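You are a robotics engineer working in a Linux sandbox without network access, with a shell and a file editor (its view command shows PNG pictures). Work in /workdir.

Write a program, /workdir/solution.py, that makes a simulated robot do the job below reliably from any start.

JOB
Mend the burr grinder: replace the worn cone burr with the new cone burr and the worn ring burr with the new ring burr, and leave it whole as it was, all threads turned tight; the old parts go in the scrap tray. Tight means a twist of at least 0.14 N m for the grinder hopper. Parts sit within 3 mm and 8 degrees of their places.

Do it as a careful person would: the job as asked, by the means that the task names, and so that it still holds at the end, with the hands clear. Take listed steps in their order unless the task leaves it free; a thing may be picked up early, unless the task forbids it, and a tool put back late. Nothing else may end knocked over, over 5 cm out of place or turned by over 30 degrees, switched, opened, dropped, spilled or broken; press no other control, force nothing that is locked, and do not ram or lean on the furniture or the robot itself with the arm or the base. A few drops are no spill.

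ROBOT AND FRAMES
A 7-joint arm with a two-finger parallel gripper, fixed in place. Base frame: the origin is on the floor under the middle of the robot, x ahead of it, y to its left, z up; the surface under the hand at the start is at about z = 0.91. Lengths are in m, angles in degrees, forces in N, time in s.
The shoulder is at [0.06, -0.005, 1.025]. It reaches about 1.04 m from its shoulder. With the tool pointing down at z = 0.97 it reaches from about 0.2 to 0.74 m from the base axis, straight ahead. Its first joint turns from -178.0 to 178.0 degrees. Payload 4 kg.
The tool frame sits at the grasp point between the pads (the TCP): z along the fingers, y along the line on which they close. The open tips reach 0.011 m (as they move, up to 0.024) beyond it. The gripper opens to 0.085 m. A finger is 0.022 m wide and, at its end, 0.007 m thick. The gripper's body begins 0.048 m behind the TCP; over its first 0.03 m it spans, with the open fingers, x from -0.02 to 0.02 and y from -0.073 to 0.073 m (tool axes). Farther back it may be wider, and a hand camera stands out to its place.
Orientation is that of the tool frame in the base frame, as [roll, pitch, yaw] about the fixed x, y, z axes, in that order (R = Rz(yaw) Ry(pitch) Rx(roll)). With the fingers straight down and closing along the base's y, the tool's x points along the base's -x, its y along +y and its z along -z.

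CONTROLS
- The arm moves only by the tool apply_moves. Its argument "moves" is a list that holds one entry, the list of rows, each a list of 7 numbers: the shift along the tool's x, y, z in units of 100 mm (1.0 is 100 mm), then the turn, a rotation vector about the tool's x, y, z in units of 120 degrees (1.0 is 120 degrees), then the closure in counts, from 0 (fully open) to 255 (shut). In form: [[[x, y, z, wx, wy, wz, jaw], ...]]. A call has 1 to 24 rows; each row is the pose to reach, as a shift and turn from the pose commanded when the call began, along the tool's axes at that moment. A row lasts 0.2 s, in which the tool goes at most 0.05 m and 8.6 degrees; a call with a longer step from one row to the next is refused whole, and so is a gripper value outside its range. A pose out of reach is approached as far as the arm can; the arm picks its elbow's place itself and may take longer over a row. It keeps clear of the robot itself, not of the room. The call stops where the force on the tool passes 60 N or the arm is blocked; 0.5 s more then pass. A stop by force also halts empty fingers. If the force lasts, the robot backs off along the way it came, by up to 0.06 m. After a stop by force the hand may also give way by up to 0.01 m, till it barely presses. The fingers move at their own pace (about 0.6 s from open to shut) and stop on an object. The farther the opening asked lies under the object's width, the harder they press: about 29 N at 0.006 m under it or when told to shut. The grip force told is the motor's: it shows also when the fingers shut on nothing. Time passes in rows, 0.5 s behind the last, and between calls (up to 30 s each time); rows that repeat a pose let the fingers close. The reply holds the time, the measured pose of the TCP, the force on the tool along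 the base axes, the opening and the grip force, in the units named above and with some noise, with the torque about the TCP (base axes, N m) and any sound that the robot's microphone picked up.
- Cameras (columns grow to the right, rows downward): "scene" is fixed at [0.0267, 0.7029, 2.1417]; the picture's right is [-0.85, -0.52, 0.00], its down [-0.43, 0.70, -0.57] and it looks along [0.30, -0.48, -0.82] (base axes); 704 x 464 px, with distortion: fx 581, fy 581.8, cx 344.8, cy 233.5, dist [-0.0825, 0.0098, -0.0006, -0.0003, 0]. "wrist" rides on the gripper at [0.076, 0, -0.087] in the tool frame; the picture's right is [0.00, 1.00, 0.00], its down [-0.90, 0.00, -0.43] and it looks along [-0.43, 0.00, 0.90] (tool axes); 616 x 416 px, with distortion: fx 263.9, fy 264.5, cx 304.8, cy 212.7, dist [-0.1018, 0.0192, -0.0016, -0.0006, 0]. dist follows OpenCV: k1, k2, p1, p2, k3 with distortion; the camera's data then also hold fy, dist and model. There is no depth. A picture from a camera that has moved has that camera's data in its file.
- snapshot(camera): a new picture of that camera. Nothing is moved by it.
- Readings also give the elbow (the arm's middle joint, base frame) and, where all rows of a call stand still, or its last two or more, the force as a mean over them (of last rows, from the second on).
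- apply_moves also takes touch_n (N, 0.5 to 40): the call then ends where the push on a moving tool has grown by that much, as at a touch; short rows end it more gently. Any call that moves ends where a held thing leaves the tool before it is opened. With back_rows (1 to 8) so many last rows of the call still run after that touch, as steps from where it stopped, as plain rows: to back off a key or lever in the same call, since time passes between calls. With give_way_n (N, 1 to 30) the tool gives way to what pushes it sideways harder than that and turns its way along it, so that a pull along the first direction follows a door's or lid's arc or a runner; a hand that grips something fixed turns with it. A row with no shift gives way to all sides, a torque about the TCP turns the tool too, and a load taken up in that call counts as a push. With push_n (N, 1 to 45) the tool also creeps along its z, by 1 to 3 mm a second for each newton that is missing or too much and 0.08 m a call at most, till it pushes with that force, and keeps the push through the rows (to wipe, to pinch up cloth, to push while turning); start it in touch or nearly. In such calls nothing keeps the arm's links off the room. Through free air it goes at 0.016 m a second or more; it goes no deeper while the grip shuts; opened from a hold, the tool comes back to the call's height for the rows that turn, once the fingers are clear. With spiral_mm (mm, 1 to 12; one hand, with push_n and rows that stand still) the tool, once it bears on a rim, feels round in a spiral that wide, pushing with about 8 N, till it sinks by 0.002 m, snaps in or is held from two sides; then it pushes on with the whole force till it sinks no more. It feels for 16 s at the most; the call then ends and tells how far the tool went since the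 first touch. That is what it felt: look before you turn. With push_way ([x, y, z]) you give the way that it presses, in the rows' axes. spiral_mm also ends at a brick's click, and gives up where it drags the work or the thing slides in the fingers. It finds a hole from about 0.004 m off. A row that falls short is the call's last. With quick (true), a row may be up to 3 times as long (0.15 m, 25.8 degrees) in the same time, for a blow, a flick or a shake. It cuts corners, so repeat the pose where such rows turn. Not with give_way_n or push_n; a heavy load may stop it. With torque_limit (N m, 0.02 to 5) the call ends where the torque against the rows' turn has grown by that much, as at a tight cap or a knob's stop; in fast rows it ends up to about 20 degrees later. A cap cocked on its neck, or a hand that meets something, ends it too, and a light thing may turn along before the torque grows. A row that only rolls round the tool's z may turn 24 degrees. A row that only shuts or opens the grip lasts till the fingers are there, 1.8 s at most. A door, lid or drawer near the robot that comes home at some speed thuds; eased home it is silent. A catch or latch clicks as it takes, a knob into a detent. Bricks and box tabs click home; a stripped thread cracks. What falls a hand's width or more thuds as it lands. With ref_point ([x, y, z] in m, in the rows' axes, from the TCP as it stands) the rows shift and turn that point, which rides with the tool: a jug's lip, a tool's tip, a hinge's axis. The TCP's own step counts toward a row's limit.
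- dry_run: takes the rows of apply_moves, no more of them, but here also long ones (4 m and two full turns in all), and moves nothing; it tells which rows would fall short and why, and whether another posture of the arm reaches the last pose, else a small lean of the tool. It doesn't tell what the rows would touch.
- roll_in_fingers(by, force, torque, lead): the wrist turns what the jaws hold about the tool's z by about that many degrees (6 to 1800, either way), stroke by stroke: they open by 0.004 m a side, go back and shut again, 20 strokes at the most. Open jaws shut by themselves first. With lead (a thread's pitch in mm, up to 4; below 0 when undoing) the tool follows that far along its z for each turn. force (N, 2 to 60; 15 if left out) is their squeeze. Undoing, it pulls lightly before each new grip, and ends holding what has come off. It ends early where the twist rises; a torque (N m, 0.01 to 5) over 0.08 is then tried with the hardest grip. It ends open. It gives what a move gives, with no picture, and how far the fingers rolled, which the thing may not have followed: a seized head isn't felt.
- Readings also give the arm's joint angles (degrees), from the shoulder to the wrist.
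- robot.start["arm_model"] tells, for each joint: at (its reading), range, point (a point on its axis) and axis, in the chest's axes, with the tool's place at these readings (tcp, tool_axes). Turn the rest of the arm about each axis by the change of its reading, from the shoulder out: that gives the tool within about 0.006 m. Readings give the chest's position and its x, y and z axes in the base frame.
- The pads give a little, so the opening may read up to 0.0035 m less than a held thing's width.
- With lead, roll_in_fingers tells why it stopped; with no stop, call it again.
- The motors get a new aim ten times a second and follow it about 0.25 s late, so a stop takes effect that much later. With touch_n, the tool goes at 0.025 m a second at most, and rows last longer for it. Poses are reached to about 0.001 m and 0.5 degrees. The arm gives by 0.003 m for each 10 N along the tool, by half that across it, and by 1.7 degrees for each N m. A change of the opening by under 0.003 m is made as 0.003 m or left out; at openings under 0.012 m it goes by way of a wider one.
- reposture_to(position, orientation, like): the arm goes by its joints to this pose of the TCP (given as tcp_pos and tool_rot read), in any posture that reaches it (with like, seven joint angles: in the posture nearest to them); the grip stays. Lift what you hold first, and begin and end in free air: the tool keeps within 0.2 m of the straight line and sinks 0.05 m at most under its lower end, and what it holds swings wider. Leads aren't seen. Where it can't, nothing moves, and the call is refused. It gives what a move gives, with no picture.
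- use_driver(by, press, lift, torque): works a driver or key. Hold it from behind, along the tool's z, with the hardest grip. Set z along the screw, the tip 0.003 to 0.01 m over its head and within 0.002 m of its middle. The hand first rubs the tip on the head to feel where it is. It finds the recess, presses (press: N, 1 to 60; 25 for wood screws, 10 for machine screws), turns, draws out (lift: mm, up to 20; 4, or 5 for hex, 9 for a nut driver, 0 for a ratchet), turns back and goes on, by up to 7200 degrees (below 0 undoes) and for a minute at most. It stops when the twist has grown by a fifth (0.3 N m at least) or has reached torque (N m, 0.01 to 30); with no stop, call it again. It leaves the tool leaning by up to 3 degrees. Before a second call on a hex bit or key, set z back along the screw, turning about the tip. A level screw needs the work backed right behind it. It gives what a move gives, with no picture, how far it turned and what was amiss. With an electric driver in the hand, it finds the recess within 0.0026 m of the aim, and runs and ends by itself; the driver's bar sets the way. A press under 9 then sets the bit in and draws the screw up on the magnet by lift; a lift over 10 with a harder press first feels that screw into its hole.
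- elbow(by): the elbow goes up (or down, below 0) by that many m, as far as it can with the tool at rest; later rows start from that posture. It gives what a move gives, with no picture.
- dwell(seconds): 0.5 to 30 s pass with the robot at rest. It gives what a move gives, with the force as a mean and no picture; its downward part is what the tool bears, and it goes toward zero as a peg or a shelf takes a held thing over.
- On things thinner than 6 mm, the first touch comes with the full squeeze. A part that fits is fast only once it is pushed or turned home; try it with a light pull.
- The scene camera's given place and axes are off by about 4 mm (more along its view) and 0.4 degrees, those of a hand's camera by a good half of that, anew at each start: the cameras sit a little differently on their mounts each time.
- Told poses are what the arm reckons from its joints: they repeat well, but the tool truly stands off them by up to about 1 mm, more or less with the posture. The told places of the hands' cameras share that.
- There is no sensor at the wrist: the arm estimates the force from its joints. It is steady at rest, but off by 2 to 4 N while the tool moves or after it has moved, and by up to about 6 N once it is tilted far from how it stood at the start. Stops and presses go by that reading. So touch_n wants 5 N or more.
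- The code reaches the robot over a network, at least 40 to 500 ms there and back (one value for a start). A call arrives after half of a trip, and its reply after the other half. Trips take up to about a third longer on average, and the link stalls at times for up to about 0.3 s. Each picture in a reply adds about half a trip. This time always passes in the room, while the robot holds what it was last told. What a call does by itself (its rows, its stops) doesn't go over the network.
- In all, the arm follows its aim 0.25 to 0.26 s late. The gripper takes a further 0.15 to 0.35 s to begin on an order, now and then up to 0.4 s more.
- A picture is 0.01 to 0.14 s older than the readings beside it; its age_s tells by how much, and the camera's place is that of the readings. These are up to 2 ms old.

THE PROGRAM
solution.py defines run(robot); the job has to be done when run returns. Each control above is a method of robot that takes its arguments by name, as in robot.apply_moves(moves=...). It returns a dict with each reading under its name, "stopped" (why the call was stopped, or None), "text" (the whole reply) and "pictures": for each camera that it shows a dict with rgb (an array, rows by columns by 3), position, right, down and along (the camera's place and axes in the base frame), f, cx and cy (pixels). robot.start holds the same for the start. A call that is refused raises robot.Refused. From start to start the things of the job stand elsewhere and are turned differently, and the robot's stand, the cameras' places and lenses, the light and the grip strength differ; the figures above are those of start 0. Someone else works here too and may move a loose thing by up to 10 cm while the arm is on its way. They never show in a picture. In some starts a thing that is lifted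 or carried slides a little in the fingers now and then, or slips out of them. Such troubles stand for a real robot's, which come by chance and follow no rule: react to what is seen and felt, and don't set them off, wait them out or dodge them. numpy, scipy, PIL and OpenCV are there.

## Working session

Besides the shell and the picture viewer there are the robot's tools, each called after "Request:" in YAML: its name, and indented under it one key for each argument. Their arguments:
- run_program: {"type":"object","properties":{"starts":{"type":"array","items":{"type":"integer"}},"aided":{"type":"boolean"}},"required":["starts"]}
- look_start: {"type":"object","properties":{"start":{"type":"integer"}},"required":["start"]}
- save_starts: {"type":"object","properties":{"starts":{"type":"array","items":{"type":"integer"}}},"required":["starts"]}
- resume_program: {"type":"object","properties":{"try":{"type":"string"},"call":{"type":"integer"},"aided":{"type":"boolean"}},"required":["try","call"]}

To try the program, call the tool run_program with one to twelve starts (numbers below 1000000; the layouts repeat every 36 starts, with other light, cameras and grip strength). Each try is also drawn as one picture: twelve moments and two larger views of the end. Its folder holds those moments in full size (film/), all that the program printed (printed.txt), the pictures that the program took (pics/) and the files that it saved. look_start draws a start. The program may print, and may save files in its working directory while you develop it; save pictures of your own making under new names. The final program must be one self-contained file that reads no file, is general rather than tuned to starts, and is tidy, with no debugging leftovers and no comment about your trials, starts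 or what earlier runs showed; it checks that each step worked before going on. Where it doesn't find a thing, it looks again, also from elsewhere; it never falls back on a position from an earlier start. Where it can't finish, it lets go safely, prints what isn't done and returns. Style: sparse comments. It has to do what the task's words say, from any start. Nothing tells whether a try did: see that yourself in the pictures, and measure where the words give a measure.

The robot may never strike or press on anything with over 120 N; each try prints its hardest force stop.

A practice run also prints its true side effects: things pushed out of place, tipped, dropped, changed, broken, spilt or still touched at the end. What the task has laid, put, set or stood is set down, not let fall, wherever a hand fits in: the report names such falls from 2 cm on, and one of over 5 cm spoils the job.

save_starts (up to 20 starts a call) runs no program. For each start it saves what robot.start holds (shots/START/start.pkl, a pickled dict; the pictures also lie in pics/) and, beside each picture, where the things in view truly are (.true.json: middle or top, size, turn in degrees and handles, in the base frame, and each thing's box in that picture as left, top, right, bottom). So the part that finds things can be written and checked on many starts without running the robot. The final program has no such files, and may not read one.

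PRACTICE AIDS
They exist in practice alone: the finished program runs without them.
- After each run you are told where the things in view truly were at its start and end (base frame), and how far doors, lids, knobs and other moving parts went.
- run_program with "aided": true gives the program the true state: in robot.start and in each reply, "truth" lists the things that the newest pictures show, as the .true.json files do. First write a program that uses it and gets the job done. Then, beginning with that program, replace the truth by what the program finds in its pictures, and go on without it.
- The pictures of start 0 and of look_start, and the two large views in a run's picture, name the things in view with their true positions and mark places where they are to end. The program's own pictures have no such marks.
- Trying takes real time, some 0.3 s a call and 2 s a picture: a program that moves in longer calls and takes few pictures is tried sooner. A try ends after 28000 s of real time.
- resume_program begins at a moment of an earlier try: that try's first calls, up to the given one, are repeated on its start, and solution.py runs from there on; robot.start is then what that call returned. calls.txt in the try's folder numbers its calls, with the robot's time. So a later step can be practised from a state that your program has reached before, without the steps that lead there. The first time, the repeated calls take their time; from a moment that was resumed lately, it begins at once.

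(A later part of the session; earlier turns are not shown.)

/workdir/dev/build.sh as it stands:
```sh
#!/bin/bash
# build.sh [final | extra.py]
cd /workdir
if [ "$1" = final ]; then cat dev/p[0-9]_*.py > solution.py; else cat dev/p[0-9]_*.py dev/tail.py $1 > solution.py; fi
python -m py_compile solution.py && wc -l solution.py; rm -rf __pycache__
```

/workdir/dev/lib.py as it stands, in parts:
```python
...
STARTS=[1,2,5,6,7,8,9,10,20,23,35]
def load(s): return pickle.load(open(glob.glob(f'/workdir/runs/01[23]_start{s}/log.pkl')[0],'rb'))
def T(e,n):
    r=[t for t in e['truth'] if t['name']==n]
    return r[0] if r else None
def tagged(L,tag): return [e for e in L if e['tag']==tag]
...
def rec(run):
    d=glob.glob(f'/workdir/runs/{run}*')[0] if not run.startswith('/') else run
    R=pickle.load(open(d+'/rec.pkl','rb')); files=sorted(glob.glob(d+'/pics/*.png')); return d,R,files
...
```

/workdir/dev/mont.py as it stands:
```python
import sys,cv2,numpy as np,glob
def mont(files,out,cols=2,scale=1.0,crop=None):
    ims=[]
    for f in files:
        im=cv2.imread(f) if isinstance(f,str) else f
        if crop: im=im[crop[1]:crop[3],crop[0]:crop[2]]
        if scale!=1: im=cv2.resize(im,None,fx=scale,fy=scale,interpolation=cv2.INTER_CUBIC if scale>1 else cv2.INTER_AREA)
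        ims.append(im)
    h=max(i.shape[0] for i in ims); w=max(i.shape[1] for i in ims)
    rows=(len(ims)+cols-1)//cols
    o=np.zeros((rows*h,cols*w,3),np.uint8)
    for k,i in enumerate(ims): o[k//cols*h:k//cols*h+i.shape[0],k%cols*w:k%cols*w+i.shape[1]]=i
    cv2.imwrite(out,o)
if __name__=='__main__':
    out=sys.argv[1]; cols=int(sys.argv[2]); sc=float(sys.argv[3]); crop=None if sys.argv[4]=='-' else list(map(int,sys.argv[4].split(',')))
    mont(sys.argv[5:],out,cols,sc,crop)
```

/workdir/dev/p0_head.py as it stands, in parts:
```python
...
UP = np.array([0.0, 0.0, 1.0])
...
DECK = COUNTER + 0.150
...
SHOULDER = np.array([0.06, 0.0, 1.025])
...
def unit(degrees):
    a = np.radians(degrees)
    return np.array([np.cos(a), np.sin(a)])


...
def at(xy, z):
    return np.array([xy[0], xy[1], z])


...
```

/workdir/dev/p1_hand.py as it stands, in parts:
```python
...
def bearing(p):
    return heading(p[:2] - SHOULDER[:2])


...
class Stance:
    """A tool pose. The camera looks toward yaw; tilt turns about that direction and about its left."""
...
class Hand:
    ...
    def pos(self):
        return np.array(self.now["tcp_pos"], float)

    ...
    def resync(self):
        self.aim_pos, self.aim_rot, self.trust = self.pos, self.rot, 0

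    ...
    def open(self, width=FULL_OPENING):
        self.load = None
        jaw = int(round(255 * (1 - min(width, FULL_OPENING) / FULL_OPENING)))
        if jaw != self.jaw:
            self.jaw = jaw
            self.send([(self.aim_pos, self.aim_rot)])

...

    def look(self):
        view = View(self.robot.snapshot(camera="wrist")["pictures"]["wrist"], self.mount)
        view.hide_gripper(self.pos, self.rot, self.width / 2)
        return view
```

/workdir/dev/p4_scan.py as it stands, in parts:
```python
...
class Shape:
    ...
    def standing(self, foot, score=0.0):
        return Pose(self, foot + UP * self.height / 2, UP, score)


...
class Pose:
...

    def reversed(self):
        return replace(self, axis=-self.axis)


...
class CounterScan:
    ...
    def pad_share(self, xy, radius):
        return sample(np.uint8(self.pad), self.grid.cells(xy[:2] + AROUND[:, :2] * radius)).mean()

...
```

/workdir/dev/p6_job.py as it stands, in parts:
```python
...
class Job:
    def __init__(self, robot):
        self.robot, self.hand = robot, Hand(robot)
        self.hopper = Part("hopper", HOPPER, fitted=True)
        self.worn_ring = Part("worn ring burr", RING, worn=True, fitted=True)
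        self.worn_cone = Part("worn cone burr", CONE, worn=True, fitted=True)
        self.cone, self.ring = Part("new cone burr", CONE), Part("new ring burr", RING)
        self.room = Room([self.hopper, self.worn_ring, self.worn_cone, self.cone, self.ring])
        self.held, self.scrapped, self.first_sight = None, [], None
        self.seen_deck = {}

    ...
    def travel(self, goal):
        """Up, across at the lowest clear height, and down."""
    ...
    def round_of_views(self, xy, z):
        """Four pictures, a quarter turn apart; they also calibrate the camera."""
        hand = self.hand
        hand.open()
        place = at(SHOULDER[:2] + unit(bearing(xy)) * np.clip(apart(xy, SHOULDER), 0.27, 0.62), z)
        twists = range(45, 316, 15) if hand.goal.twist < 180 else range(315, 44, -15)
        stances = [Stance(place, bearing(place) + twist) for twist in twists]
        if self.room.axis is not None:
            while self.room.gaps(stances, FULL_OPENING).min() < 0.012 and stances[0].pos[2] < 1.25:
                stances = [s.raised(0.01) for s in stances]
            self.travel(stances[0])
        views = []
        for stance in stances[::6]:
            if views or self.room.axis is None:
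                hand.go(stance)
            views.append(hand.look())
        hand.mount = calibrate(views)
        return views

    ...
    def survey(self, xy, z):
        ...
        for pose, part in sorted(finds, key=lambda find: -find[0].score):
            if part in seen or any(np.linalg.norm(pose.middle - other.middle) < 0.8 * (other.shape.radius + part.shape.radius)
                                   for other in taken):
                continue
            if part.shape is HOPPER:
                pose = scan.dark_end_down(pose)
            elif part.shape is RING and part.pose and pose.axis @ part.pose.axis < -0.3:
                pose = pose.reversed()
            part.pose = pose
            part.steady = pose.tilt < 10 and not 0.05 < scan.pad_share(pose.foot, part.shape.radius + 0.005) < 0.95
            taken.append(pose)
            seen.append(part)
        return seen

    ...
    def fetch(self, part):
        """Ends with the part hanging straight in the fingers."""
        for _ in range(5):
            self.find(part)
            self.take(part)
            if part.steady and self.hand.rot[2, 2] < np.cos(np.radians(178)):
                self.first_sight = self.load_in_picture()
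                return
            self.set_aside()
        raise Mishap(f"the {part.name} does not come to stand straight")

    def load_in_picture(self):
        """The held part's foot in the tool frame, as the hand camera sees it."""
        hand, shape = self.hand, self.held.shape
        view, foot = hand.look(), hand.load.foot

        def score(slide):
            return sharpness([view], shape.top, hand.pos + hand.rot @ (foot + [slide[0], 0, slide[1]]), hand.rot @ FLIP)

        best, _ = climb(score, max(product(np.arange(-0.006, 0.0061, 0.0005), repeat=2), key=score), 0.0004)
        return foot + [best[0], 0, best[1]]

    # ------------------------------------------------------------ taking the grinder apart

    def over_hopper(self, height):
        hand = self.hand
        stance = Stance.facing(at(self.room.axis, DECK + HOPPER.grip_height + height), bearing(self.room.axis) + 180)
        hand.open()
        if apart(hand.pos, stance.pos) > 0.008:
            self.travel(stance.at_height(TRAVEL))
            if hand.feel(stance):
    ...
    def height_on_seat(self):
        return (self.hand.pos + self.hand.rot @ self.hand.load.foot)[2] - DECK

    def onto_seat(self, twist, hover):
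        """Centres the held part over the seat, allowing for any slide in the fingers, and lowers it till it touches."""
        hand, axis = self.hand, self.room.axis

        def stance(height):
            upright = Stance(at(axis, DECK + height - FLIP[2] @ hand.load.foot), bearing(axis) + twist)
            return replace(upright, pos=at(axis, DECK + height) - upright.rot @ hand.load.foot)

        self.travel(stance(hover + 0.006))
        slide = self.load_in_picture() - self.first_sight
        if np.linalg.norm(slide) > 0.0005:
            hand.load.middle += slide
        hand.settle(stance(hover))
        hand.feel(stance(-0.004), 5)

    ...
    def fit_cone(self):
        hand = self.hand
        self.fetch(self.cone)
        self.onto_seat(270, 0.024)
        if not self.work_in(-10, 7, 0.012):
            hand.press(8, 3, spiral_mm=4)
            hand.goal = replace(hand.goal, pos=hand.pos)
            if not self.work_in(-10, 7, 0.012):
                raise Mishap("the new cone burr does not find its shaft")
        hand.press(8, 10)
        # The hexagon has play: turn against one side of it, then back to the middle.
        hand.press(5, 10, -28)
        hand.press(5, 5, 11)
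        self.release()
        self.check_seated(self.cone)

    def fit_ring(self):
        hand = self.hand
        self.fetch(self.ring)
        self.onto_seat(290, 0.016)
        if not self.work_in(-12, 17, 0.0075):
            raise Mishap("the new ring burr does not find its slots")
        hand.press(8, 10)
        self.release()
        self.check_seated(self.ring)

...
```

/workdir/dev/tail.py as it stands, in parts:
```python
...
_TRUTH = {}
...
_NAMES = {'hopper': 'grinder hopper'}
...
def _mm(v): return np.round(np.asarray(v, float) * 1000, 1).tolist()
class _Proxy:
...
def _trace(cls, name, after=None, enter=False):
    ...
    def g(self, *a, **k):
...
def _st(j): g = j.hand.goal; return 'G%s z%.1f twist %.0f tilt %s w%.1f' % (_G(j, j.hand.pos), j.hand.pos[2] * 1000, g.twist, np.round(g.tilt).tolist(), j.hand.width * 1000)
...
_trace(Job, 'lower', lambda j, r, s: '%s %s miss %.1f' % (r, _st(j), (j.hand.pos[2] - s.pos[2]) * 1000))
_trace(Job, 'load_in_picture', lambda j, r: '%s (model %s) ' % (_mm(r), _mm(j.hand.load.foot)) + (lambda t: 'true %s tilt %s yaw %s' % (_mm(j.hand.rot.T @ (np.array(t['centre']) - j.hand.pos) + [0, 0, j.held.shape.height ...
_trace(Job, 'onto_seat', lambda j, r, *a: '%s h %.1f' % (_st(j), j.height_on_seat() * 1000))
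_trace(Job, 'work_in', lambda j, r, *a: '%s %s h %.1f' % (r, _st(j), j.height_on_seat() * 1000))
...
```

```bash
cd /workdir && python - <<'E'
import re
p='dev/p6_job.py'; s=open(p).read()
a=s.index('    def load_in_picture'); b=s.index('    # ------------------------------------------------------------ taking the grinder apart')
s=s[:a]+s[b:]
s=s.replace("        self.held, self.scrapped, self.first_sight = None, [], None\n","        self.held, self.scrapped = None, []\n")
s=s.replace("                self.first_sight = self.load_in_picture()\n","")
s=s.replace('''        slide = self.load_in_picture() - self.first_sight
        if np.linalg.norm(slide) > 0.0005:
            hand.load.middle += slide
''','')
s=s.replace("Centres the held part over the seat, allowing for any slide in the fingers, and lowers it till it touches.","Centres the held part over the seat and lowers it till it touches.")
s=s.replace('''            part.pose = pose
            part.steady = pose.tilt < 10 and not 0.05 < scan.pad_share(pose.foot, part.shape.radius + 0.005) < 0.95
''','''            part.steady = pose.tilt < 10 and not 0.05 < scan.pad_share(pose.foot, part.shape.radius + 0.005) < 0.95
            part.pose = pose.plumb() if part.steady else pose
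''')
s=s.replace("self.onto_seat(270, 0.024)","self.onto_seat(270, 0.026)").replace("7, 0.012)","7, 0.009)")
s=s.replace("self.onto_seat(290, 0.016)","self.onto_seat(290, 0.018)").replace("17, 0.0075)","17, 0.0065)")
s=s.replace('''        hand.open()
        place = at(SHOULDER''','''        hand.open()
        if abs(hand.now["joint angles"][2]) > 90:
            self.travel(Stance(at(SHOULDER[:2] + 0.27 * unit(bearing(hand.pos)), 1.24), hand.goal.yaw))
            hand.untwist()
        place = at(SHOULDER''')
open(p,'w').write(s)
p='dev/p4_scan.py'; s=open(p).read()
s=s.replace('''    def reversed(self):''','''    def plumb(self):
        """Upright under the same top."""
        return self.shape.standing(self.foot + (self.axis - UP) * self.shape.height, self.score)

    def reversed(self):''')
open(p,'w').write(s)
p='dev/p1_hand.py'; s=open(p).read()
s=s.replace('''    def look(self):''','''    def untwist(self):
        """With the upper arm upright, the first and third joints creep against each other; this sets them back."""
        like = [bearing(self.pos), 0, 0, self.now["joint angles"][3], 0, *self.now["joint angles"][5:]]
        self.now = self.robot.reposture_to(position=self.now["tcp_pos"], orientation=self.now["tool_rot"], like=like)
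        self.resync()

    def look(self):''')
open(p,'w').write(s)
p='dev/tail.py'; s=open(p).read()
a=s.index("_trace(Job, 'load_in_picture'"); b=s.index("_trace(Job, 'onto_seat'")
s=s[:a]+s[b:]
s=s.replace("_trace(Job, 'onto_seat', lambda j, r, *a: '%s h %.1f' % (_st(j), j.height_on_seat() * 1000))",
"""def _inhand(j):
    t = _TRUTH.get(_NAMES.get(j.held.name, j.held.name)); g = _TRUTH.get('burr grinder')
    return ' true: off %s h %.1f tilt %s yaw %s' % (_mm(np.subtract(t['centre'][:2], g['centre'][:2]) - 0.0125 * unit(g['yaw'] + 90)), (t['foot_top_z'][0] - DECK) * 1000, t['tilt'], t['yaw']) if t and g else ''
_trace(Job, 'onto_seat', lambda j, r, *a: '%s h %.1f' % (_st(j), j.height_on_seat() * 1000) + (_inhand(j) if 'truth' in j.robot.start and j.hand.look() else ''))
_trace(Hand, 'press', lambda h, r, *a: '%s z %.1f yaw %.1f f %s t %s' % (a, h.pos[2] * 1000, h.stance.yaw, np.round(h.now['contact_force'], 1).tolist(), np.round(h.now['ft_torque'], 2).tolist()))
_trace(Hand, 'untwist', lambda h, r, *a: h.now['joint angles'])""")
open(p,'w').write(s)
E
dev/build.sh
```

```text
1545 solution.py
```

Request:
run_program:
  starts: [1,0,3,4]
  aided: true

```text
start 1: the program ran to its end; ended at 651 s after 288 calls; force stops 0; side effects: none; picture: runs/016_start1/film.png
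truly, at the start (base frame, m): new cone burr middle [0.333, 0.17, 0.934], turned -159.0 degrees; new ring burr middle [0.482, 0.133, 0.926], turned 124.0 degrees; grinder hopper middle [0.45, 0.0, 1.099], turned -90.0 degrees; worn cone burr middle [0.45, 0.0, 1.082], turned -90.0 degrees; worn ring burr middle [0.45, 0.0, 1.073], turned -90.0 degrees; scrap tray top [0.376, -0.171, 0.914], turned -100.0 degrees; burr grinder middle [0.438, 0.0, 0.994], turned -90.0 degrees; grinder leaflet middle [0.645, -0.062, 1.043], turned -85.0 degrees; spares pad middle [0.425, 0.187, 0.912], turned -106.0 degrees; scrap tray middle [0.376, -0.171, 0.924], turned -100.0 degrees
truly, at the end (base frame, m): new cone burr middle [0.45, 0.0, 1.082], turned -29.0 degrees; new ring burr middle [0.45, 0.0, 1.073], turned 88.0 degrees; grinder hopper middle [0.45, 0.0, 1.099], turned -145.0 degrees; worn cone burr middle [0.372, -0.202, 0.936], turned -3.0 degrees; worn ring burr middle [0.381, -0.142, 0.927], turned -174.0 degrees; scrap tray top [0.376, -0.171, 0.914], turned -100.0 degrees; burr grinder middle [0.437, 0.0, 0.994], turned -90.0 degrees; grinder leaflet middle [0.645, -0.062, 1.043], turned -85.0 degrees; scrap tray middle [0.376, -0.171, 0.924], turned -100.0 degrees; spares pad middle [0.425, 0.187, 0.912], turned -105.0 degrees
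truly, parts that move: tap spout turns from 0 (shut) to 60 (open) degrees: 0 at the start, 0 to 0 on the way, 0 at the end; tap lever turns from 0 (shut) to 40 (open) degrees: 0 at the start, 0 to 0 on the way, 0 at the end
The grinder is mended.
288 calls !! Mishap in take: the new cone burr is no longer where it was seen

start 0: the program ran to its end; ended at 501 s after 237 calls; force stops 0; side effects: none; picture: runs/016_start0/film.png
truly, at the start (base frame, m): new cone burr middle [0.613, 0.224, 0.932], turned 148.0 degrees; new ring burr middle [0.346, 0.291, 0.925], turned -118.0 degrees; grinder hopper middle [0.5, 0.05, 1.099], turned -90.0 degrees; scrap tray top [0.463, -0.139, 0.914], turned -113.0 degrees; scrap tray middle [0.463, -0.139, 0.924], turned -113.0 degrees; burr grinder middle [0.488, 0.05, 0.994], turned -90.0 degrees; grinder leaflet middle [0.71, -0.055, 1.043], turned -96.0 degrees
truly, at the end (base frame, m): new cone burr middle [0.5, 0.05, 1.082], turned -149.0 degrees; new ring burr middle [0.5, 0.05, 1.073], turned -93.0 degrees; grinder hopper middle [0.5, 0.05, 1.099], turned -146.0 degrees; worn cone burr middle [0.45, -0.168, 0.936], turned -44.0 degrees; worn ring burr middle [0.478, -0.111, 0.927], turned 145.0 degrees; scrap tray top [0.463, -0.139, 0.914], turned -113.0 degrees; burr grinder middle [0.488, 0.05, 0.994], turned -90.0 degrees; grinder leaflet middle [0.71, -0.055, 1.043], turned -96.0 degrees; scrap tray middle [0.463, -0.139, 0.924], turned -113.0 degrees; spares pad middle [0.43, 0.25, 0.912], turned -90.0 degrees
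truly, parts that move: tap lever turns from 0 (shut) to 40 (open) degrees: 0 at the start, 0 to 0 on the way, 0 at the end; tap spout turns from 0 (shut) to 60 (open) degrees: 0 at the start, 0 to 0 on the way, 0 at the end
The grinder is mended.
237 calls

start 3: the program ran to its end; ended at 503 s after 218 calls; force stops 0; side effects: none; picture: runs/016_start3/film.png
truly, at the start (base frame, m): new cone burr middle [0.387, 0.207, 0.932], turned 44.0 degrees; new ring burr middle [0.499, 0.385, 0.923], turned -135.0 degrees; grinder hopper middle [0.55, 0.1, 1.099], turned -90.0 degrees; scrap tray top [0.506, -0.104, 0.914], turned -76.0 degrees; scrap tray middle [0.506, -0.104, 0.924], turned -76.0 degrees; burr grinder middle [0.538, 0.1, 0.994], turned -90.0 degrees; grinder leaflet middle [0.756, -0.016, 1.043], turned -94.0 degrees
truly, at the end (base frame, m): new cone burr middle [0.55, 0.1, 1.082], turned 90.0 degrees; new ring burr middle [0.55, 0.1, 1.073], turned -93.0 degrees; grinder hopper middle [0.55, 0.1, 1.099], turned -148.0 degrees; worn cone burr middle [0.513, -0.133, 0.936], turned 4.0 degrees; worn ring burr middle [0.499, -0.073, 0.927], turned 170.0 degrees; scrap tray top [0.506, -0.104, 0.914], turned -76.0 degrees; burr grinder middle [0.537, 0.1, 0.994], turned -90.0 degrees; grinder leaflet middle [0.756, -0.016, 1.043], turned -94.0 degrees; scrap tray middle [0.506, -0.104, 0.924], turned -76.0 degrees; spares pad middle [0.48, 0.3, 0.912], turned -90.0 degrees
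truly, parts that move: tap spout turns from 0 (shut) to 60 (open) degrees: 0 at the start, 0 to 0 on the way, 0 at the end; tap lever turns from 0 (shut) to 40 (open) degrees: 0 at the start, 0 to 0 on the way, 0 at the end
The grinder is mended.
218 calls

start 4: the program ran to its end; ended at 1341 s after 561 calls; force stops 0; side effects: grinder hopper on the floor; picture: runs/016_start4/film.png
truly, at the start (base frame, m): new cone burr middle [0.576, 0.251, 0.932], turned -96.0 degrees; new ring burr middle [0.245, 0.192, 0.923], turned -78.0 degrees; grinder hopper middle [0.45, 0.05, 1.099], turned -90.0 degrees; scrap tray top [0.404, -0.176, 0.914], turned -83.0 degrees; burr grinder middle [0.438, 0.05, 0.994], turned -90.0 degrees; spares pad middle [0.38, 0.25, 0.912], turned -90.0 degrees; scrap tray middle [0.404, -0.176, 0.924], turned -83.0 degrees; grinder leaflet middle [0.66, -0.025, 1.043], turned -85.0 degrees
truly, at the end (base frame, m): new cone burr middle [0.576, 0.251, 0.932], turned -96.0 degrees; new ring burr middle [0.245, 0.192, 0.923], turned -78.0 degrees; grinder hopper middle [0.074, 0.328, 0.03], turned -99.0 degrees; worn cone burr middle [0.45, 0.05, 1.082], turned -90.0 degrees; worn ring burr middle [0.45, 0.05, 1.073], turned -90.0 degrees; spares pad middle [0.38, 0.25, 0.912], turned -90.0 degrees; burr grinder middle [0.438, 0.05, 0.994], turned -90.0 degrees
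truly, parts that move: tap spout turns from 0 (shut) to 60 (open) degrees: 0 at the start, 0 to 0 on the way, 0 at the end; tap lever turns from 0 (shut) to 40 (open) degrees: 0 at the start, 0 to 0 on the way, 0 at the end
Stopped because the hopper is not in sight. Not done: take off the hopper; put the worn ring burr in the tray; put the worn cone burr in the tray; fit the new cone burr; fit the new ring burr; screw on the hopper.
561 calls !! SOUND thud|!! Mishap in set_aside: a part slipped out of the fingers|!! SOUND thud, thud|!! Mishap in find: the hopper is not in sight|!! Mishap in find: the hopper is not in sight|!! Mishap in find: the hopper is not in sight|!! Mishap in find: the hopper is not in sight|!! Mishap in find: the hopper is not in sight|!! Mishap in find: the hopper is not in sight
```

```bash
cd /workdir && head -40 runs/016_start4/trace.txt | cut -c1-200; echo; sed -n '/fit_cone/,$p' runs/016_start0/trace.txt | grep -v find_tray | cut -c1-190
```

```text
   0    0.0 find_grinder
  14   21.8   find_grinder: [450.0, 49.5] yaw 0.2 err [-0.5, -0.5] 0.2
  14   21.8 look_around
  17   34.3   untwist: [-130.1, 3.8, -139.7, 73.5, 2.5, 109.1, 135.8]
  26   48.2   find_tray: True err [1.0, -0.9] -1
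  26   48.2   survey: at G[-89.9, -190.6] z1170 
  34   63.7   find_tray: False 
  34   63.7   survey: at G[-90.3, 189.9] z1170 
                    new ring burr [242.6, 191.8, 924.7] tilt 0>0 sc 1.78 steady err [-2.4, -0.2, 1.7] true tilt 0 yaw -78.0
                    new cone burr [577.9, 251.5, 933.2] tilt 0>0 sc 0.77 steady err [1.9, 0.5, 1.2] true tilt 0 yaw -96.0
  34   63.7   look_around: edge G[121.7, -89.4] half 302 vs true centre [-88.8, -6.7] yaw err -1
  34   63.7 take_off_hopper
  34   63.7   unscrew
  38  102.6     . roll_in_fingers {'by': -240, 'lead': -4, 'force': 25}  z1115.6 -240.0
  44  135.2     . roll_in_fingers {'by': -240, 'lead': -4, 'force': 25}  z1117.2 -240.0
  48  149.1     . roll_in_fingers {'by': -240, 'lead': -4, 'force': 25} it has come off its thread and is still held z1123.7 -140.0
  48  149.1   set_aside
  50  153.8     . apply_moves {} row 10: the held thing left the tool; the commanded pose is now  z1168.1 
  50  153.8     !! SOUND thud
  50  153.8     !! Mishap in set_aside: a part slipped out of the fingers
  50  153.8 recover
  51  155.1   !! SOUND thud, thud
  52  156.0 take_off_hopper
  52  156.0   find hopper
  56  167.1     untwist: [42.4, -3.7, -2.5, 74.4, -0.3, 109.1, 35.9]
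  65  181.9     find_tray: True err [-0.0, 24.0] 83
  65  181.9     survey: at G[-0.3, 0.6] z1170 
                    new ring burr [239.0, 196.5, 918.6] tilt 0>0 sc 1.80 steady err [-6.0, 4.5, -4.4] true tilt 0 yaw -78.0
                    new cone burr [585.3, 256.2, 921.7] tilt 91>-100 sc 0.56  err [9.3, 5.2, -10.3] true tilt 0 yaw -96.0
  73  201.2     find_tray: True err [0.0, 23.8] 83
  73  201.2     survey: at G[0.1, 0.3] z1170 
                    new ring burr [239.2, 196.5, 918.7] tilt 0>0 sc 1.81 steady err [-5.8, 4.5, -4.3] true tilt 0 yaw -78.0
                    new cone burr [577.3, 251.2, 933.2] tilt 0>0 sc 0.63 steady err [1.3, 0.2, 1.2] true tilt 0 yaw -96.0
  81  222.0     find_tray: True err [-1.3, -2.5] -1
  81  222.0     survey: at G[30.1, -160.2] z1170 
  89  241.8     find_tray: False 
  89  241.8     survey: at G[40.0, 180.2] z1170 
                    new ring burr [237.5, 191.5, 919.0] tilt 0>0 sc 1.80 steady err [-7.5, -0.5, -4.0] true tilt 0 yaw -78.0
                    new cone burr [577.1, 250.9, 932.4] tilt 0>0 sc 0.92 steady err [1.1, -0.1, 0.4] true tilt 0 yaw -96.0
  97  260.8     find_tray: False 

  89  208.6 fit_cone
  89  208.6   find new cone burr
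  98  222.6     survey: at G[119.6, 172.7] z1105 
                    new ring burr [342.6, 292.6, 923.1] tilt 0>0 sc 1.70  err [-3.4, 1.6, -1.9] true tilt 7 yaw -118.0
                    new cone burr [613.3, 224.3, 932.1] tilt 0>0 sc 0.82 steady err [0.3, 0.3, 0.1] true tilt 0 yaw 148.0
  98  222.6   take new cone burr
 105  240.2     take: G[115.1, 173.1] z960.3 twist 178 tilt [0, 0] w13.9 load [0.3, 0.0, 50.2]
 109  247.2   . apply_moves {'touch_n': 5} row 4: the force on the tool changed by as much as was asked; th z1126.4 
 110  247.2   onto_seat: G[0.1, 0.0] z1126.4 twist 270 tilt [0.0, 0.0] w13.9 h 16.2 true: off [-0.5, 0.0] h 16.0 tilt 0 yaw -136.0
 111  250.3   press: (5, 8, -10, 0.0007) z 1112.0 yaw 266.4 f [-0.4, 0.2, -0.7] t [-0.06, -0.17, 0.05]
 111  250.3   work_in: True G[-0.2, -0.4] z1112.0 twist 260 tilt [0.0, 0.0] w13.9 h 1.8
 112  252.8   press: (8, 10) z 1110.1 yaw 266.4 f [-0.4, -0.6, 7.1] t [-0.05, -0.05, 0.1]
 113  255.4   press: (5, 10, -28) z 1109.8 yaw 238.4 f [-1.9, -1.2, 2.9] t [0.08, -0.27, 0.22]
 114  257.0   press: (5, 5, 11) z 1109.7 yaw 249.4 f [-0.4, -0.4, 3.8] t [0.05, -0.16, 0.0]
 127  274.9   look_at_seat: G[-0.2, 0.2] dz -0.4 sharp 0.46; grinder [500.1, 49.7] yaw 0.7 err [-0.4, -0.3] 0.7
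 127  274.9   check_seated: new cone burr [500.1, 49.7, 1082.0] tilt 0>0 sc 0.00 steady err [0.1, -0.3, 0.0] true tilt 0 yaw -149.0
 127  274.9 fit_ring
 127  274.9   find new ring burr
 136  288.0     survey: at G[-154.6, 244.4] z1105 
                    new ring burr [345.1, 291.1, 925.8] tilt 0>0 sc 1.75  err [-0.9, 0.1, 0.8] true tilt 7 yaw -118.0
                    hopper [306.5, 161.3, 950.8] tilt 0>0 sc 1.61 steady err [-0.5, -0.7, 1.8] true tilt 0 yaw 57.0
 136  288.0   take new ring burr
 143  303.1     take: G[-151.7, 243.1] z947.2 twist 184 tilt [0, 0] w43.9 load [0.2, -0.0, 34.4]
 143  303.1   set_aside
 146  307.6     . apply_moves {'touch_n': 6} row 8: the force on the tool changed by as much as was asked; th z945.1 
 146  307.6     lower: True G[-214.4, 307.1] z945.1 twist 180 tilt [0.0, -0.0] w43.2 miss 0.7
 148  310.0     set_aside: G[-214.4, 307.3] z1001.1 twist 180 tilt [0.0, -0.0] w58.7
 148  310.0   find new ring burr
 158  326.2     survey: at G[-214.3, 307.1] z1105 
                    new ring burr [282.7, 354.0, 923.1] tilt 0>0 sc 1.76 steady err [0.7, -1.0, 0.1] true tilt 0 yaw -111.0
 158  326.2   take new ring burr
 165  342.8     take: G[-213.4, 307.0] z944.1 twist 182 tilt [0, 0] w43.2 load [-0.1, -0.0, 33.9]
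 172  352.8   . apply_moves {'touch_n': 5} row 4: the force on the tool changed by as much as was asked; th z1104.2 
 173  352.8   onto_seat: G[0.1, 0.4] z1104.2 twist 290 tilt [0.0, 0.0] w43.2 h 10.3 true: off [-0.5, 0.0] h 10.0 tilt 0 yaw -54.0
 174  355.1   press: (5, 8, -12, 0.0007) z 1104.2 yaw 284.4 f [0.1, -0.2, 3.2] t [0.1, -0.29, 0.16]
 175  357.3   press: (5, 8, -12, 0.0007) z 1104.2 yaw 272.4 f [-1.0, -1.0, 5.8] t [0.15, -0.32, 0.23]
 176  359.5   press: (5, 8, -12, 0.0007) z 1102.3 yaw 260.4 f [-0.8, -0.2, -0.3] t [0.08, -0.14, 0.03]
 177  360.9   . apply_moves {'push_n': 5, 'torque_limit': 0.3} row 5: the torque grew by the amount asked; the commanded pose i z1098.5 
 177  360.9   press: (5, 8, -12, 0.0007) z 1098.5 yaw 256.6 f [-0.6, -0.4, 0.3] t [-0.02, 0.04, 0.06]
 177  360.9   work_in: True G[-0.4, 0.4] z1098.5 twist 250 tilt [0.0, 0.0] w43.2 h 4.6
 178  363.5   press: (8, 10) z 1094.0 yaw 256.6 f [-1.9, -1.0, 7.6] t [-0.02, -0.08, 0.1]
 191  380.8   look_at_seat: G[-0.1, 0.3] dz 1.0 sharp 0.64; grinder [500.1, 49.7] yaw 0.7 err [-0.4, -0.3] 0.7
 191  380.8   check_seated: new ring burr [500.1, 49.7, 1073.0] tilt 0>0 sc 0.00 steady err [0.1, -0.3, 0.0] true tilt 0 yaw -93.0
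 191  380.8 fit_hopper
 191  380.8   find hopper
 200  393.6     survey: at G[-192.0, 114.2] z1105 
                    hopper [306.6, 161.5, 949.6] tilt 0>0 sc 1.64 steady err [-0.4, -0.5, 0.6] true tilt 0 yaw 57.0
 200  393.6   take hopper
 207  408.4     take: G[-192.0, 114.0] z962.9 twist 177 tilt [0, 0] w58.7 load [0.2, 0.1, 52.3]
 215  419.1   . apply_moves {'touch_n': 5} row 8: the force on the tool changed by as much as was asked; th z1119.3 
 216  419.1   onto_seat: G[-0.3, 0.1] z1119.3 twist 180 tilt [0.0, 0.0] w58.7 h 7.0 true: off [-0.5, 0.0] h 6.0 tilt 0 yaw 34.0
 217  439.5   . roll_in_fingers {'by': 240, 'lead': 4, 'torque': 0.3, 'force': 25}  z1117.1 240.0
 223  466.1   . roll_in_fingers {'by': 240, 'lead': 4, 'torque': 0.3, 'force': 25}  z1110.2 240.0
 226  485.5   . roll_in_fingers {'by': 240, 'lead': 4, 'torque': 0.3, 'force': 25} the twist at the wrist rose to the torque asked for z1111.8 71.0
 237  500.6   look_at_seat: G[-0.0, -0.1] dz 1.7 sharp 0.73; grinder [500.1, 49.7] yaw 0.7 err [-0.4, -0.3] 0.7
 237  500.6   check_seated: hopper [500.1, 49.7, 1099.0] tilt 0>0 sc 0.00 steady err [0.1, -0.3, 0.0] true tilt 0 yaw -146.0
```

View /workdir/runs/016_start4/film.png

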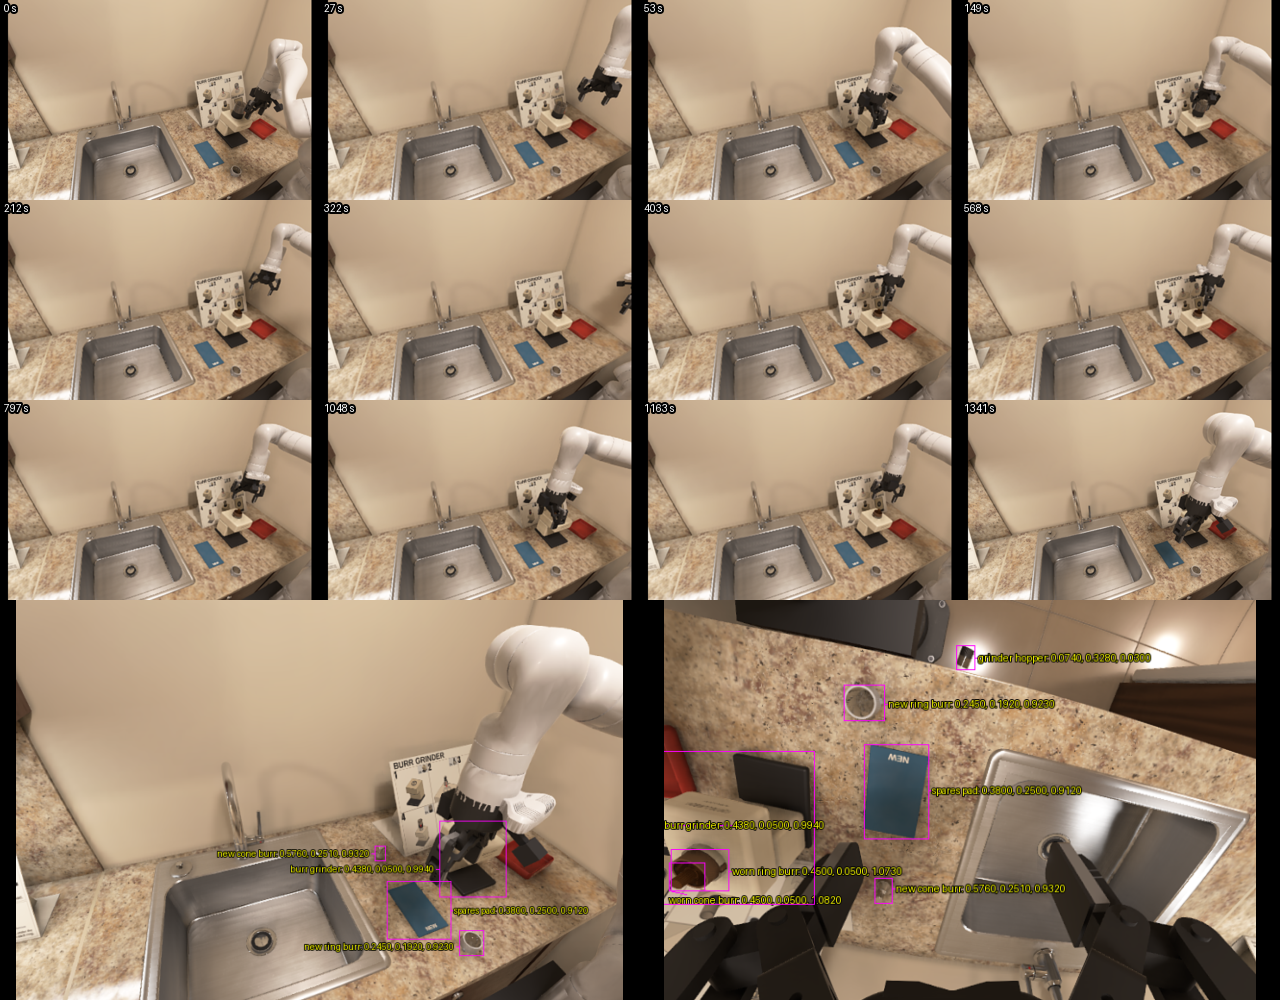

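```bash
cd /workdir && cat > /tmp/a.py <<'E'
exec(open('dev/lib.py').read())
d,R,f=rec('016_start4')
for k in range(47,53):
    n,kw,r=R[k]; print(k,n,len(kw.get('moves',[[]])[0]),r.get('clock'),r.get('tcp_pos'),r.get('tool_rot'),r.get('grip_width'),r.get('finger_force'),r.get('stopped'))
print(np.round(R[50][1]['moves'][0],2))
print(R[50][2]['text'])
E
python /tmp/a.py; for s in 1 3; do grep -v find_tray runs/016_start$s/trace.txt | grep -E '!!|onto_seat|work_in|look_at_seat|check_seated|roll_in|untwist' | cut -c1-170; echo; done
```

```text
47 apply_moves 1 139.8 [0.4498, 0.0495, 1.117] [-179.9, -0.1, 7.6] 0.0853 0.0 None
48 roll_in_fingers 0 149.1 [0.4503, 0.0493, 1.1237] [-179.9, 0.1, 147.2] 0.0593 38.9 it has come off its thread and is still held
49 apply_moves 2 150.3 [0.4505, 0.0494, 1.1694] [-179.9, 0.1, 147.2] 0.0593 38.0 None
50 apply_moves 12 153.8 [0.3381, 0.2854, 1.1681] [-179.8, 0.2, 81.0] 0.0 30.0 stopped in row 10: the held thing left the tool; the commanded pose is now the measured one
51 apply_moves 1 155.1 [0.338, 0.2854, 1.1683] [-179.8, 0.2, 81.1] 0.0161 0.0 None
52 apply_moves 1 156.0 [0.338, 0.2853, 1.1701] [-179.9, 0.2, 81.1] 0.0161 0.1 None
[[  0.19   0.22  -0.     0.     0.     0.06 255.  ]
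 [  0.4    0.43  -0.     0.     0.     0.12 255.  ]
 [  0.62   0.62  -0.     0.     0.     0.18 255.  ]
 [  0.86   0.8   -0.     0.     0.     0.25 255.  ]
 [  1.11   0.95  -0.     0.     0.     0.31 255.  ]
 [  1.37   1.09  -0.     0.     0.     0.37 255.  ]
 [  1.65   1.21  -0.     0.     0.     0.43 255.  ]
 [  1.93   1.31  -0.     0.     0.     0.49 255.  ]
 [  2.21   1.38  -0.     0.     0.     0.55 255.  ]
 [  2.51   1.44  -0.     0.     0.     0.62 255.  ]
 [  2.8    1.47  -0.     0.     0.     0.68 255.  ]
 [  3.1    1.48  -0.     0.     0.     0.74 255.  ]]
clock: 153.8
tcp_pos: [0.3381, 0.2854, 1.1681]
tool_rot: [-179.8, 0.2, 81.0]
contact_force: [-1.0, -0.1, -1.9]
ft_torque: [-0.03, -0.2, 0.06]
grip_width: 0.0
finger_force: 30.0
joint angles: [-100.3, -18.0, -124.2, 69.1, -15.0, 100.5, 53.1]
elbow: [0.0691, 0.1359, 1.423]
joints allow a turn about the tool's z of: [250.0, -130.0]
chest position: [-0.0001, 0.0002, 1.025]
chest axes: [[1.0, 0.0, 0.0], [0.0, 1.0, 0.0], [0.0, 0.0, 1.0]]
heard: thud
stopped in row 10: the held thing left the tool; the commanded pose is now the measured one
  39  102.5     . roll_in_fingers {'by': -240, 'lead': -4, 'force': 25}  z1115.2 -240.0
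  45  136.2     . roll_in_fingers {'by': -240, 'lead': -4, 'force': 25}  z1116.9 -240.0
  51  154.6     . roll_in_fingers {'by': -240, 'lead': -4, 'force': 25} it has come off its thread and is still held z1124.2 -210.0
  69  188.9   look_at_seat: G[0.1, 0.2] dz 0.3 sharp 0.81; grinder [449.7, -0.1] yaw -0.4 err [0.2, -0.1] -0.4
 137  320.5     !! Mishap in take: the new cone burr is no longer where it was seen
 161  367.7   onto_seat: G[-0.1, 0.2] z1110.3 twist 270 tilt [0.0, 0.0] w13.7 h 0.6 true: off [0.5, 0.0] h 0.0 tilt 0 yaw -32.0
 161  367.7   work_in: True G[-0.1, 0.2] z1110.3 twist 270 tilt [0.0, 0.0] w13.7 h 0.6
 177  395.3   look_at_seat: G[0.0, 0.3] dz -1.1 sharp 0.48; grinder [449.8, 0.2] yaw -0.4 err [0.3, 0.2] -0.4
 177  395.3   check_seated: new cone burr [449.8, 0.2, 1082.0] tilt 0>0 sc 0.00 steady err [-0.2, 0.2, 0.0] true tilt 0 yaw -29.0
 222  479.2   onto_seat: G[-0.2, 0.3] z1103.4 twist 290 tilt [0.0, 0.0] w43.9 h 9.6 true: off [0.5, 0.0] h 10.0 tilt 0 yaw 175.0
 230  499.0   work_in: True G[-0.3, -0.4] z1099.4 twist 203 tilt [0.0, 0.0] w43.9 h 5.6
 244  522.2   look_at_seat: G[-0.0, 0.3] dz 0.0 sharp 0.66; grinder [449.8, 0.2] yaw -0.4 err [0.3, 0.2] -0.4
 244  522.2   check_seated: new ring burr [449.8, 0.2, 1073.0] tilt 0>0 sc 0.00 steady err [-0.2, 0.2, 0.0] true tilt 0 yaw 88.0
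 269  566.2   onto_seat: G[-0.3, 0.0] z1118.5 twist 180 tilt [0.0, 0.0] w58.1 h 6.4 true: off [0.5, 0.0] h 6.0 tilt 0 yaw 34.0
 270  586.9   . roll_in_fingers {'by': 240, 'lead': 4, 'torque': 0.3, 'force': 25}  z1115.7 240.0
 274  612.6   . roll_in_fingers {'by': 240, 'lead': 4, 'torque': 0.3, 'force': 25}  z1110.2 240.0
 277  631.6   . roll_in_fingers {'by': 240, 'lead': 4, 'torque': 0.3, 'force': 25} the twist at the wrist rose to the torque asked for z1111.5 41.0
 288  650.1   look_at_seat: G[-0.1, -0.2] dz 0.3 sharp 0.75; grinder [449.8, 0.2] yaw -0.4 err [0.3, 0.2] -0.4
 288  650.1   check_seated: hopper [449.8, 0.2, 1099.0] tilt 0>0 sc 0.00 steady err [-0.2, 0.2, 0.0] true tilt 0 yaw -145.0

  34   89.7     . roll_in_fingers {'by': -240, 'lead': -4, 'force': 25}  z1115.0 -240.0
  38  121.2     . roll_in_fingers {'by': -240, 'lead': -4, 'force': 25}  z1116.7 -240.0
  41  135.1     . roll_in_fingers {'by': -240, 'lead': -4, 'force': 25} it has come off its thread and is still held z1123.3 -180.0
  57  165.1   look_at_seat: G[0.3, -0.0] dz -0.1 sharp 0.82; grinder [549.7, 99.5] yaw -0.5 err [-0.8, -0.5] -0.5
 110  263.6   onto_seat: G[-0.1, 0.1] z1126.7 twist 270 tilt [0.0, 0.0] w13.6 h 16.5 true: off [-0.5, 0.0] h 16.0 tilt 0 yaw 115.0
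 113  271.0   work_in: True G[-0.1, 0.1] z1110.5 twist 240 tilt [0.0, 0.0] w13.6 h 0.3
 129  298.8   look_at_seat: G[-0.2, 0.0] dz -1.3 sharp 0.48; grinder [549.9, 99.4] yaw -0.5 err [-0.6, -0.6] -0.5
 129  298.8   check_seated: new cone burr [549.9, 99.4, 1082.0] tilt 0>0 sc 0.00 steady err [-0.1, -0.6, 0.0] true tilt 0 yaw 90.0
 151  340.4   onto_seat: G[0.2, 0.4] z1104.3 twist 290 tilt [0.0, 0.0] w43.5 h 10.0 true: off [-0.5, 0.0] h 10.0 tilt 0 yaw -54.0
 155  350.1   work_in: True G[0.0, 0.9] z1093.9 twist 246 tilt [0.0, 0.0] w43.2 h -0.4
 169  372.2   look_at_seat: G[-0.3, 0.3] dz -0.1 sharp 0.66; grinder [549.9, 99.4] yaw -0.5 err [-0.6, -0.6] -0.5
 169  372.2   check_seated: new ring burr [549.9, 99.4, 1073.0] tilt 0>0 sc 0.00 steady err [-0.1, -0.6, 0.0] true tilt 0 yaw -93.0
 194  415.7   onto_seat: G[-0.5, -0.1] z1118.5 twist 180 tilt [0.0, 0.0] w59.2 h 6.5 true: off [0.5, 0.0] h 6.0 tilt 0 yaw 30.0
 195  437.4   . roll_in_fingers {'by': 240, 'lead': 4, 'torque': 0.3, 'force': 25}  z1116.4 240.0
 201  464.6   . roll_in_fingers {'by': 240, 'lead': 4, 'torque': 0.3, 'force': 25}  z1109.9 240.0
 207  485.6   . roll_in_fingers {'by': 240, 'lead': 4, 'torque': 0.3, 'force': 25} the twist at the wrist rose to the torque asked for z1111.8 61.0
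 218  502.5   look_at_seat: G[-0.0, -0.1] dz 0.2 sharp 0.74; grinder [549.9, 99.4] yaw -0.5 err [0.4, -0.6] -0.5
 218  502.5   check_seated: hopper [549.9, 99.4, 1099.0] tilt 0>0 sc 0.00 steady err [-0.1, -0.6, 0.0] true tilt 0 yaw -148.0
```

```bash
cd /workdir && for d in runs/01[23]*; do echo $d $(grep -E "^(touch grinder|do |over grinder)" $d/printed.txt | cut -c1-110 | tr '\n' '|') $(tail -1 $d/printed.txt | grep -o "'yaw': [-0-9.]*" | head -1); done; cat > /tmp/a.py <<'E'
exec(open('dev/lib.py').read())
for s in STARTS:
    L=load(s)
    a=tagged(L,'touch grinder hopper'); b=tagged(L,'end')
    if a and b and T(b[-1],'grinder hopper'): print(s,T(a[-1],'grinder hopper')['yaw'],T(b[-1],'grinder hopper')['yaw'],T(b[-1],'grinder hopper')['centre'])
E
python /tmp/a.py
```

```text
runs/012_start1 over grinder hopper 398.4 inhand [ 0.2 -0.8 14. ] yaw 169.0 tilt 0 w 0.0581|touch grinder hopper 6.4|touch grinder hopper 403.1 inhand [-0. 0. 13.4] yaw 169.0 tilt 0 w 0.0581|do the twist at the wrist rose to the torque asked for 520.0 1.1128 448.6| 'yaw': -100.0
runs/013_start10 over grinder hopper 297.5 inhand [ 0.1 0.5 13.5] yaw 158.5 tilt 0 w 0.0593|touch grinder hopper 6.2|touch grinder hopper 301.8 inhand [-0.6 -0.1 13.2] yaw 158.5 tilt 0 w 0.0593|do the twist at the wrist rose to the torque asked for 520.0 1.1127 347.3| 'yaw': -100.0
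runs/013_start13
runs/013_start2 over grinder hopper 344.0 inhand [-0.2 0.6 14. ] yaw 154.7 tilt 0 w 0.0592|touch grinder hopper 8.6|touch grinder hopper 348.9 inhand [-0. 0.2 13.6] yaw 155.7 tilt 0 w 0.0592|do the twist at the wrist rose to the torque asked for 619.0 1.1153 407.9| 'yaw': 149.0
runs/013_start20 over grinder hopper 348.9 inhand [-317.6 44.2 201.3] yaw -51.5 tilt 90 w 0.0|touch grinder hopper -3.9|touch grinder hopper 355.7 inhand [-635. 86.3 165.9] yaw -51.4 tilt 90 w 0.0|do the jaws are shut, and hold nothing 0.0 1.1081 358.1| 'yaw': -131.0
runs/013_start23 over grinder hopper 370.1 inhand [ 0.1 -0.5 12.5] yaw 176.4 tilt 0 w 0.0592|touch grinder hopper 6.5|touch grinder hopper 375.1 inhand [ 0.5 0. 13.5] yaw 176.4 tilt 0 w 0.0592|do the twist at the wrist rose to the torque asked for 536.0 1.1151 420.6| 'yaw': -101.0
runs/013_start32
runs/013_start35 over grinder hopper 411.3 inhand [-1.2 0.1 14.9] yaw 169.8 tilt 0 w 0.0584|touch grinder hopper 6.3|touch grinder hopper 416.5 inhand [-0.9 0.1 13.3] yaw 169.8 tilt 0 w 0.0581|do the twist at the wrist rose to the torque asked for 530.0 1.1126 461.6| 'yaw': -149.0
runs/013_start5 over grinder hopper 324.3 inhand [-0.4 -0.2 14.1] yaw 165.7 tilt 0 w 0.0589|touch grinder hopper 6.8|touch grinder hopper 329.7 inhand [-0.4 0.1 13.8] yaw 165.7 tilt 0 w 0.0589|do the twist at the wrist rose to the torque asked for 530.0 1.1138 375.4| 'yaw': -97.0
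runs/013_start6 over grinder hopper 335.9 inhand [ 0.2 0.1 12.8] yaw -32.5 tilt 0 w 0.0584|touch grinder hopper 33.6|touch grinder hopper 338.1 inhand [ 0.2 -0.6 12.6] yaw -32.5 tilt 0 w 0.0584|do the grip shut on nothing 250.0 1.1419 363.6| 'yaw': 67.0
runs/013_start7 over grinder hopper 465.8 inhand [-0.5 -0.2 14. ] yaw 154.7 tilt 0 w 0.0588|touch grinder hopper 8.1|touch grinder hopper 471.2 inhand [-0.6 0.2 15.1] yaw 154.7 tilt 0 w 0.0588|do the twist at the wrist rose to the torque asked for 536.0 1.1153 517.4| 'yaw': -101.0
runs/013_start8 over grinder hopper 357.5 inhand [ 0.4 -0.2 12.8] yaw 169.0 tilt 0 w 0.058|touch grinder hopper 6.5|touch grinder hopper 362.5 inhand [ 0.5 0.7 13.5] yaw 168.0 tilt 0 w 0.058|do the twist at the wrist rose to the torque asked for 519.0 1.1124 408.3| 'yaw': -145.0
runs/013_start9 over grinder hopper 318.5 inhand [-300.6 -142.7 193.4] yaw 2.8 tilt 0 w 0.0|touch grinder hopper -5.0|touch grinder hopper 325.1 inhand [-607. -298.3 112.7] yaw 2.8 tilt 0 w 0.0|do the jaws are shut, and hold nothing 0.0 1.1068 327.3| 'yaw': -145.0
1 79.0 -100.0 [0.45, 0.0, 1.099]
2 80.0 149.0 [0.45, 0.1, 1.099]
5 81.0 -97.0 [0.6, 0.05, 1.099]
6 -62.0 67.0 [0.388, 0.445, 1.089]
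7 79.0 -101.0 [0.45, 0.1, 1.099]
8 34.0 -145.0 [0.354, -0.283, 1.099]
9 -145.0 -145.0 [-0.049, -0.392, 0.949]
10 80.0 -100.0 [0.55, 0.1, 1.099]
20 -131.0 -131.0 [0.699, -0.204, 0.94]
23 79.0 -101.0 [0.45, -0.05, 1.099]
35 30.0 -149.0 [0.389, -0.389, 1.099]
```

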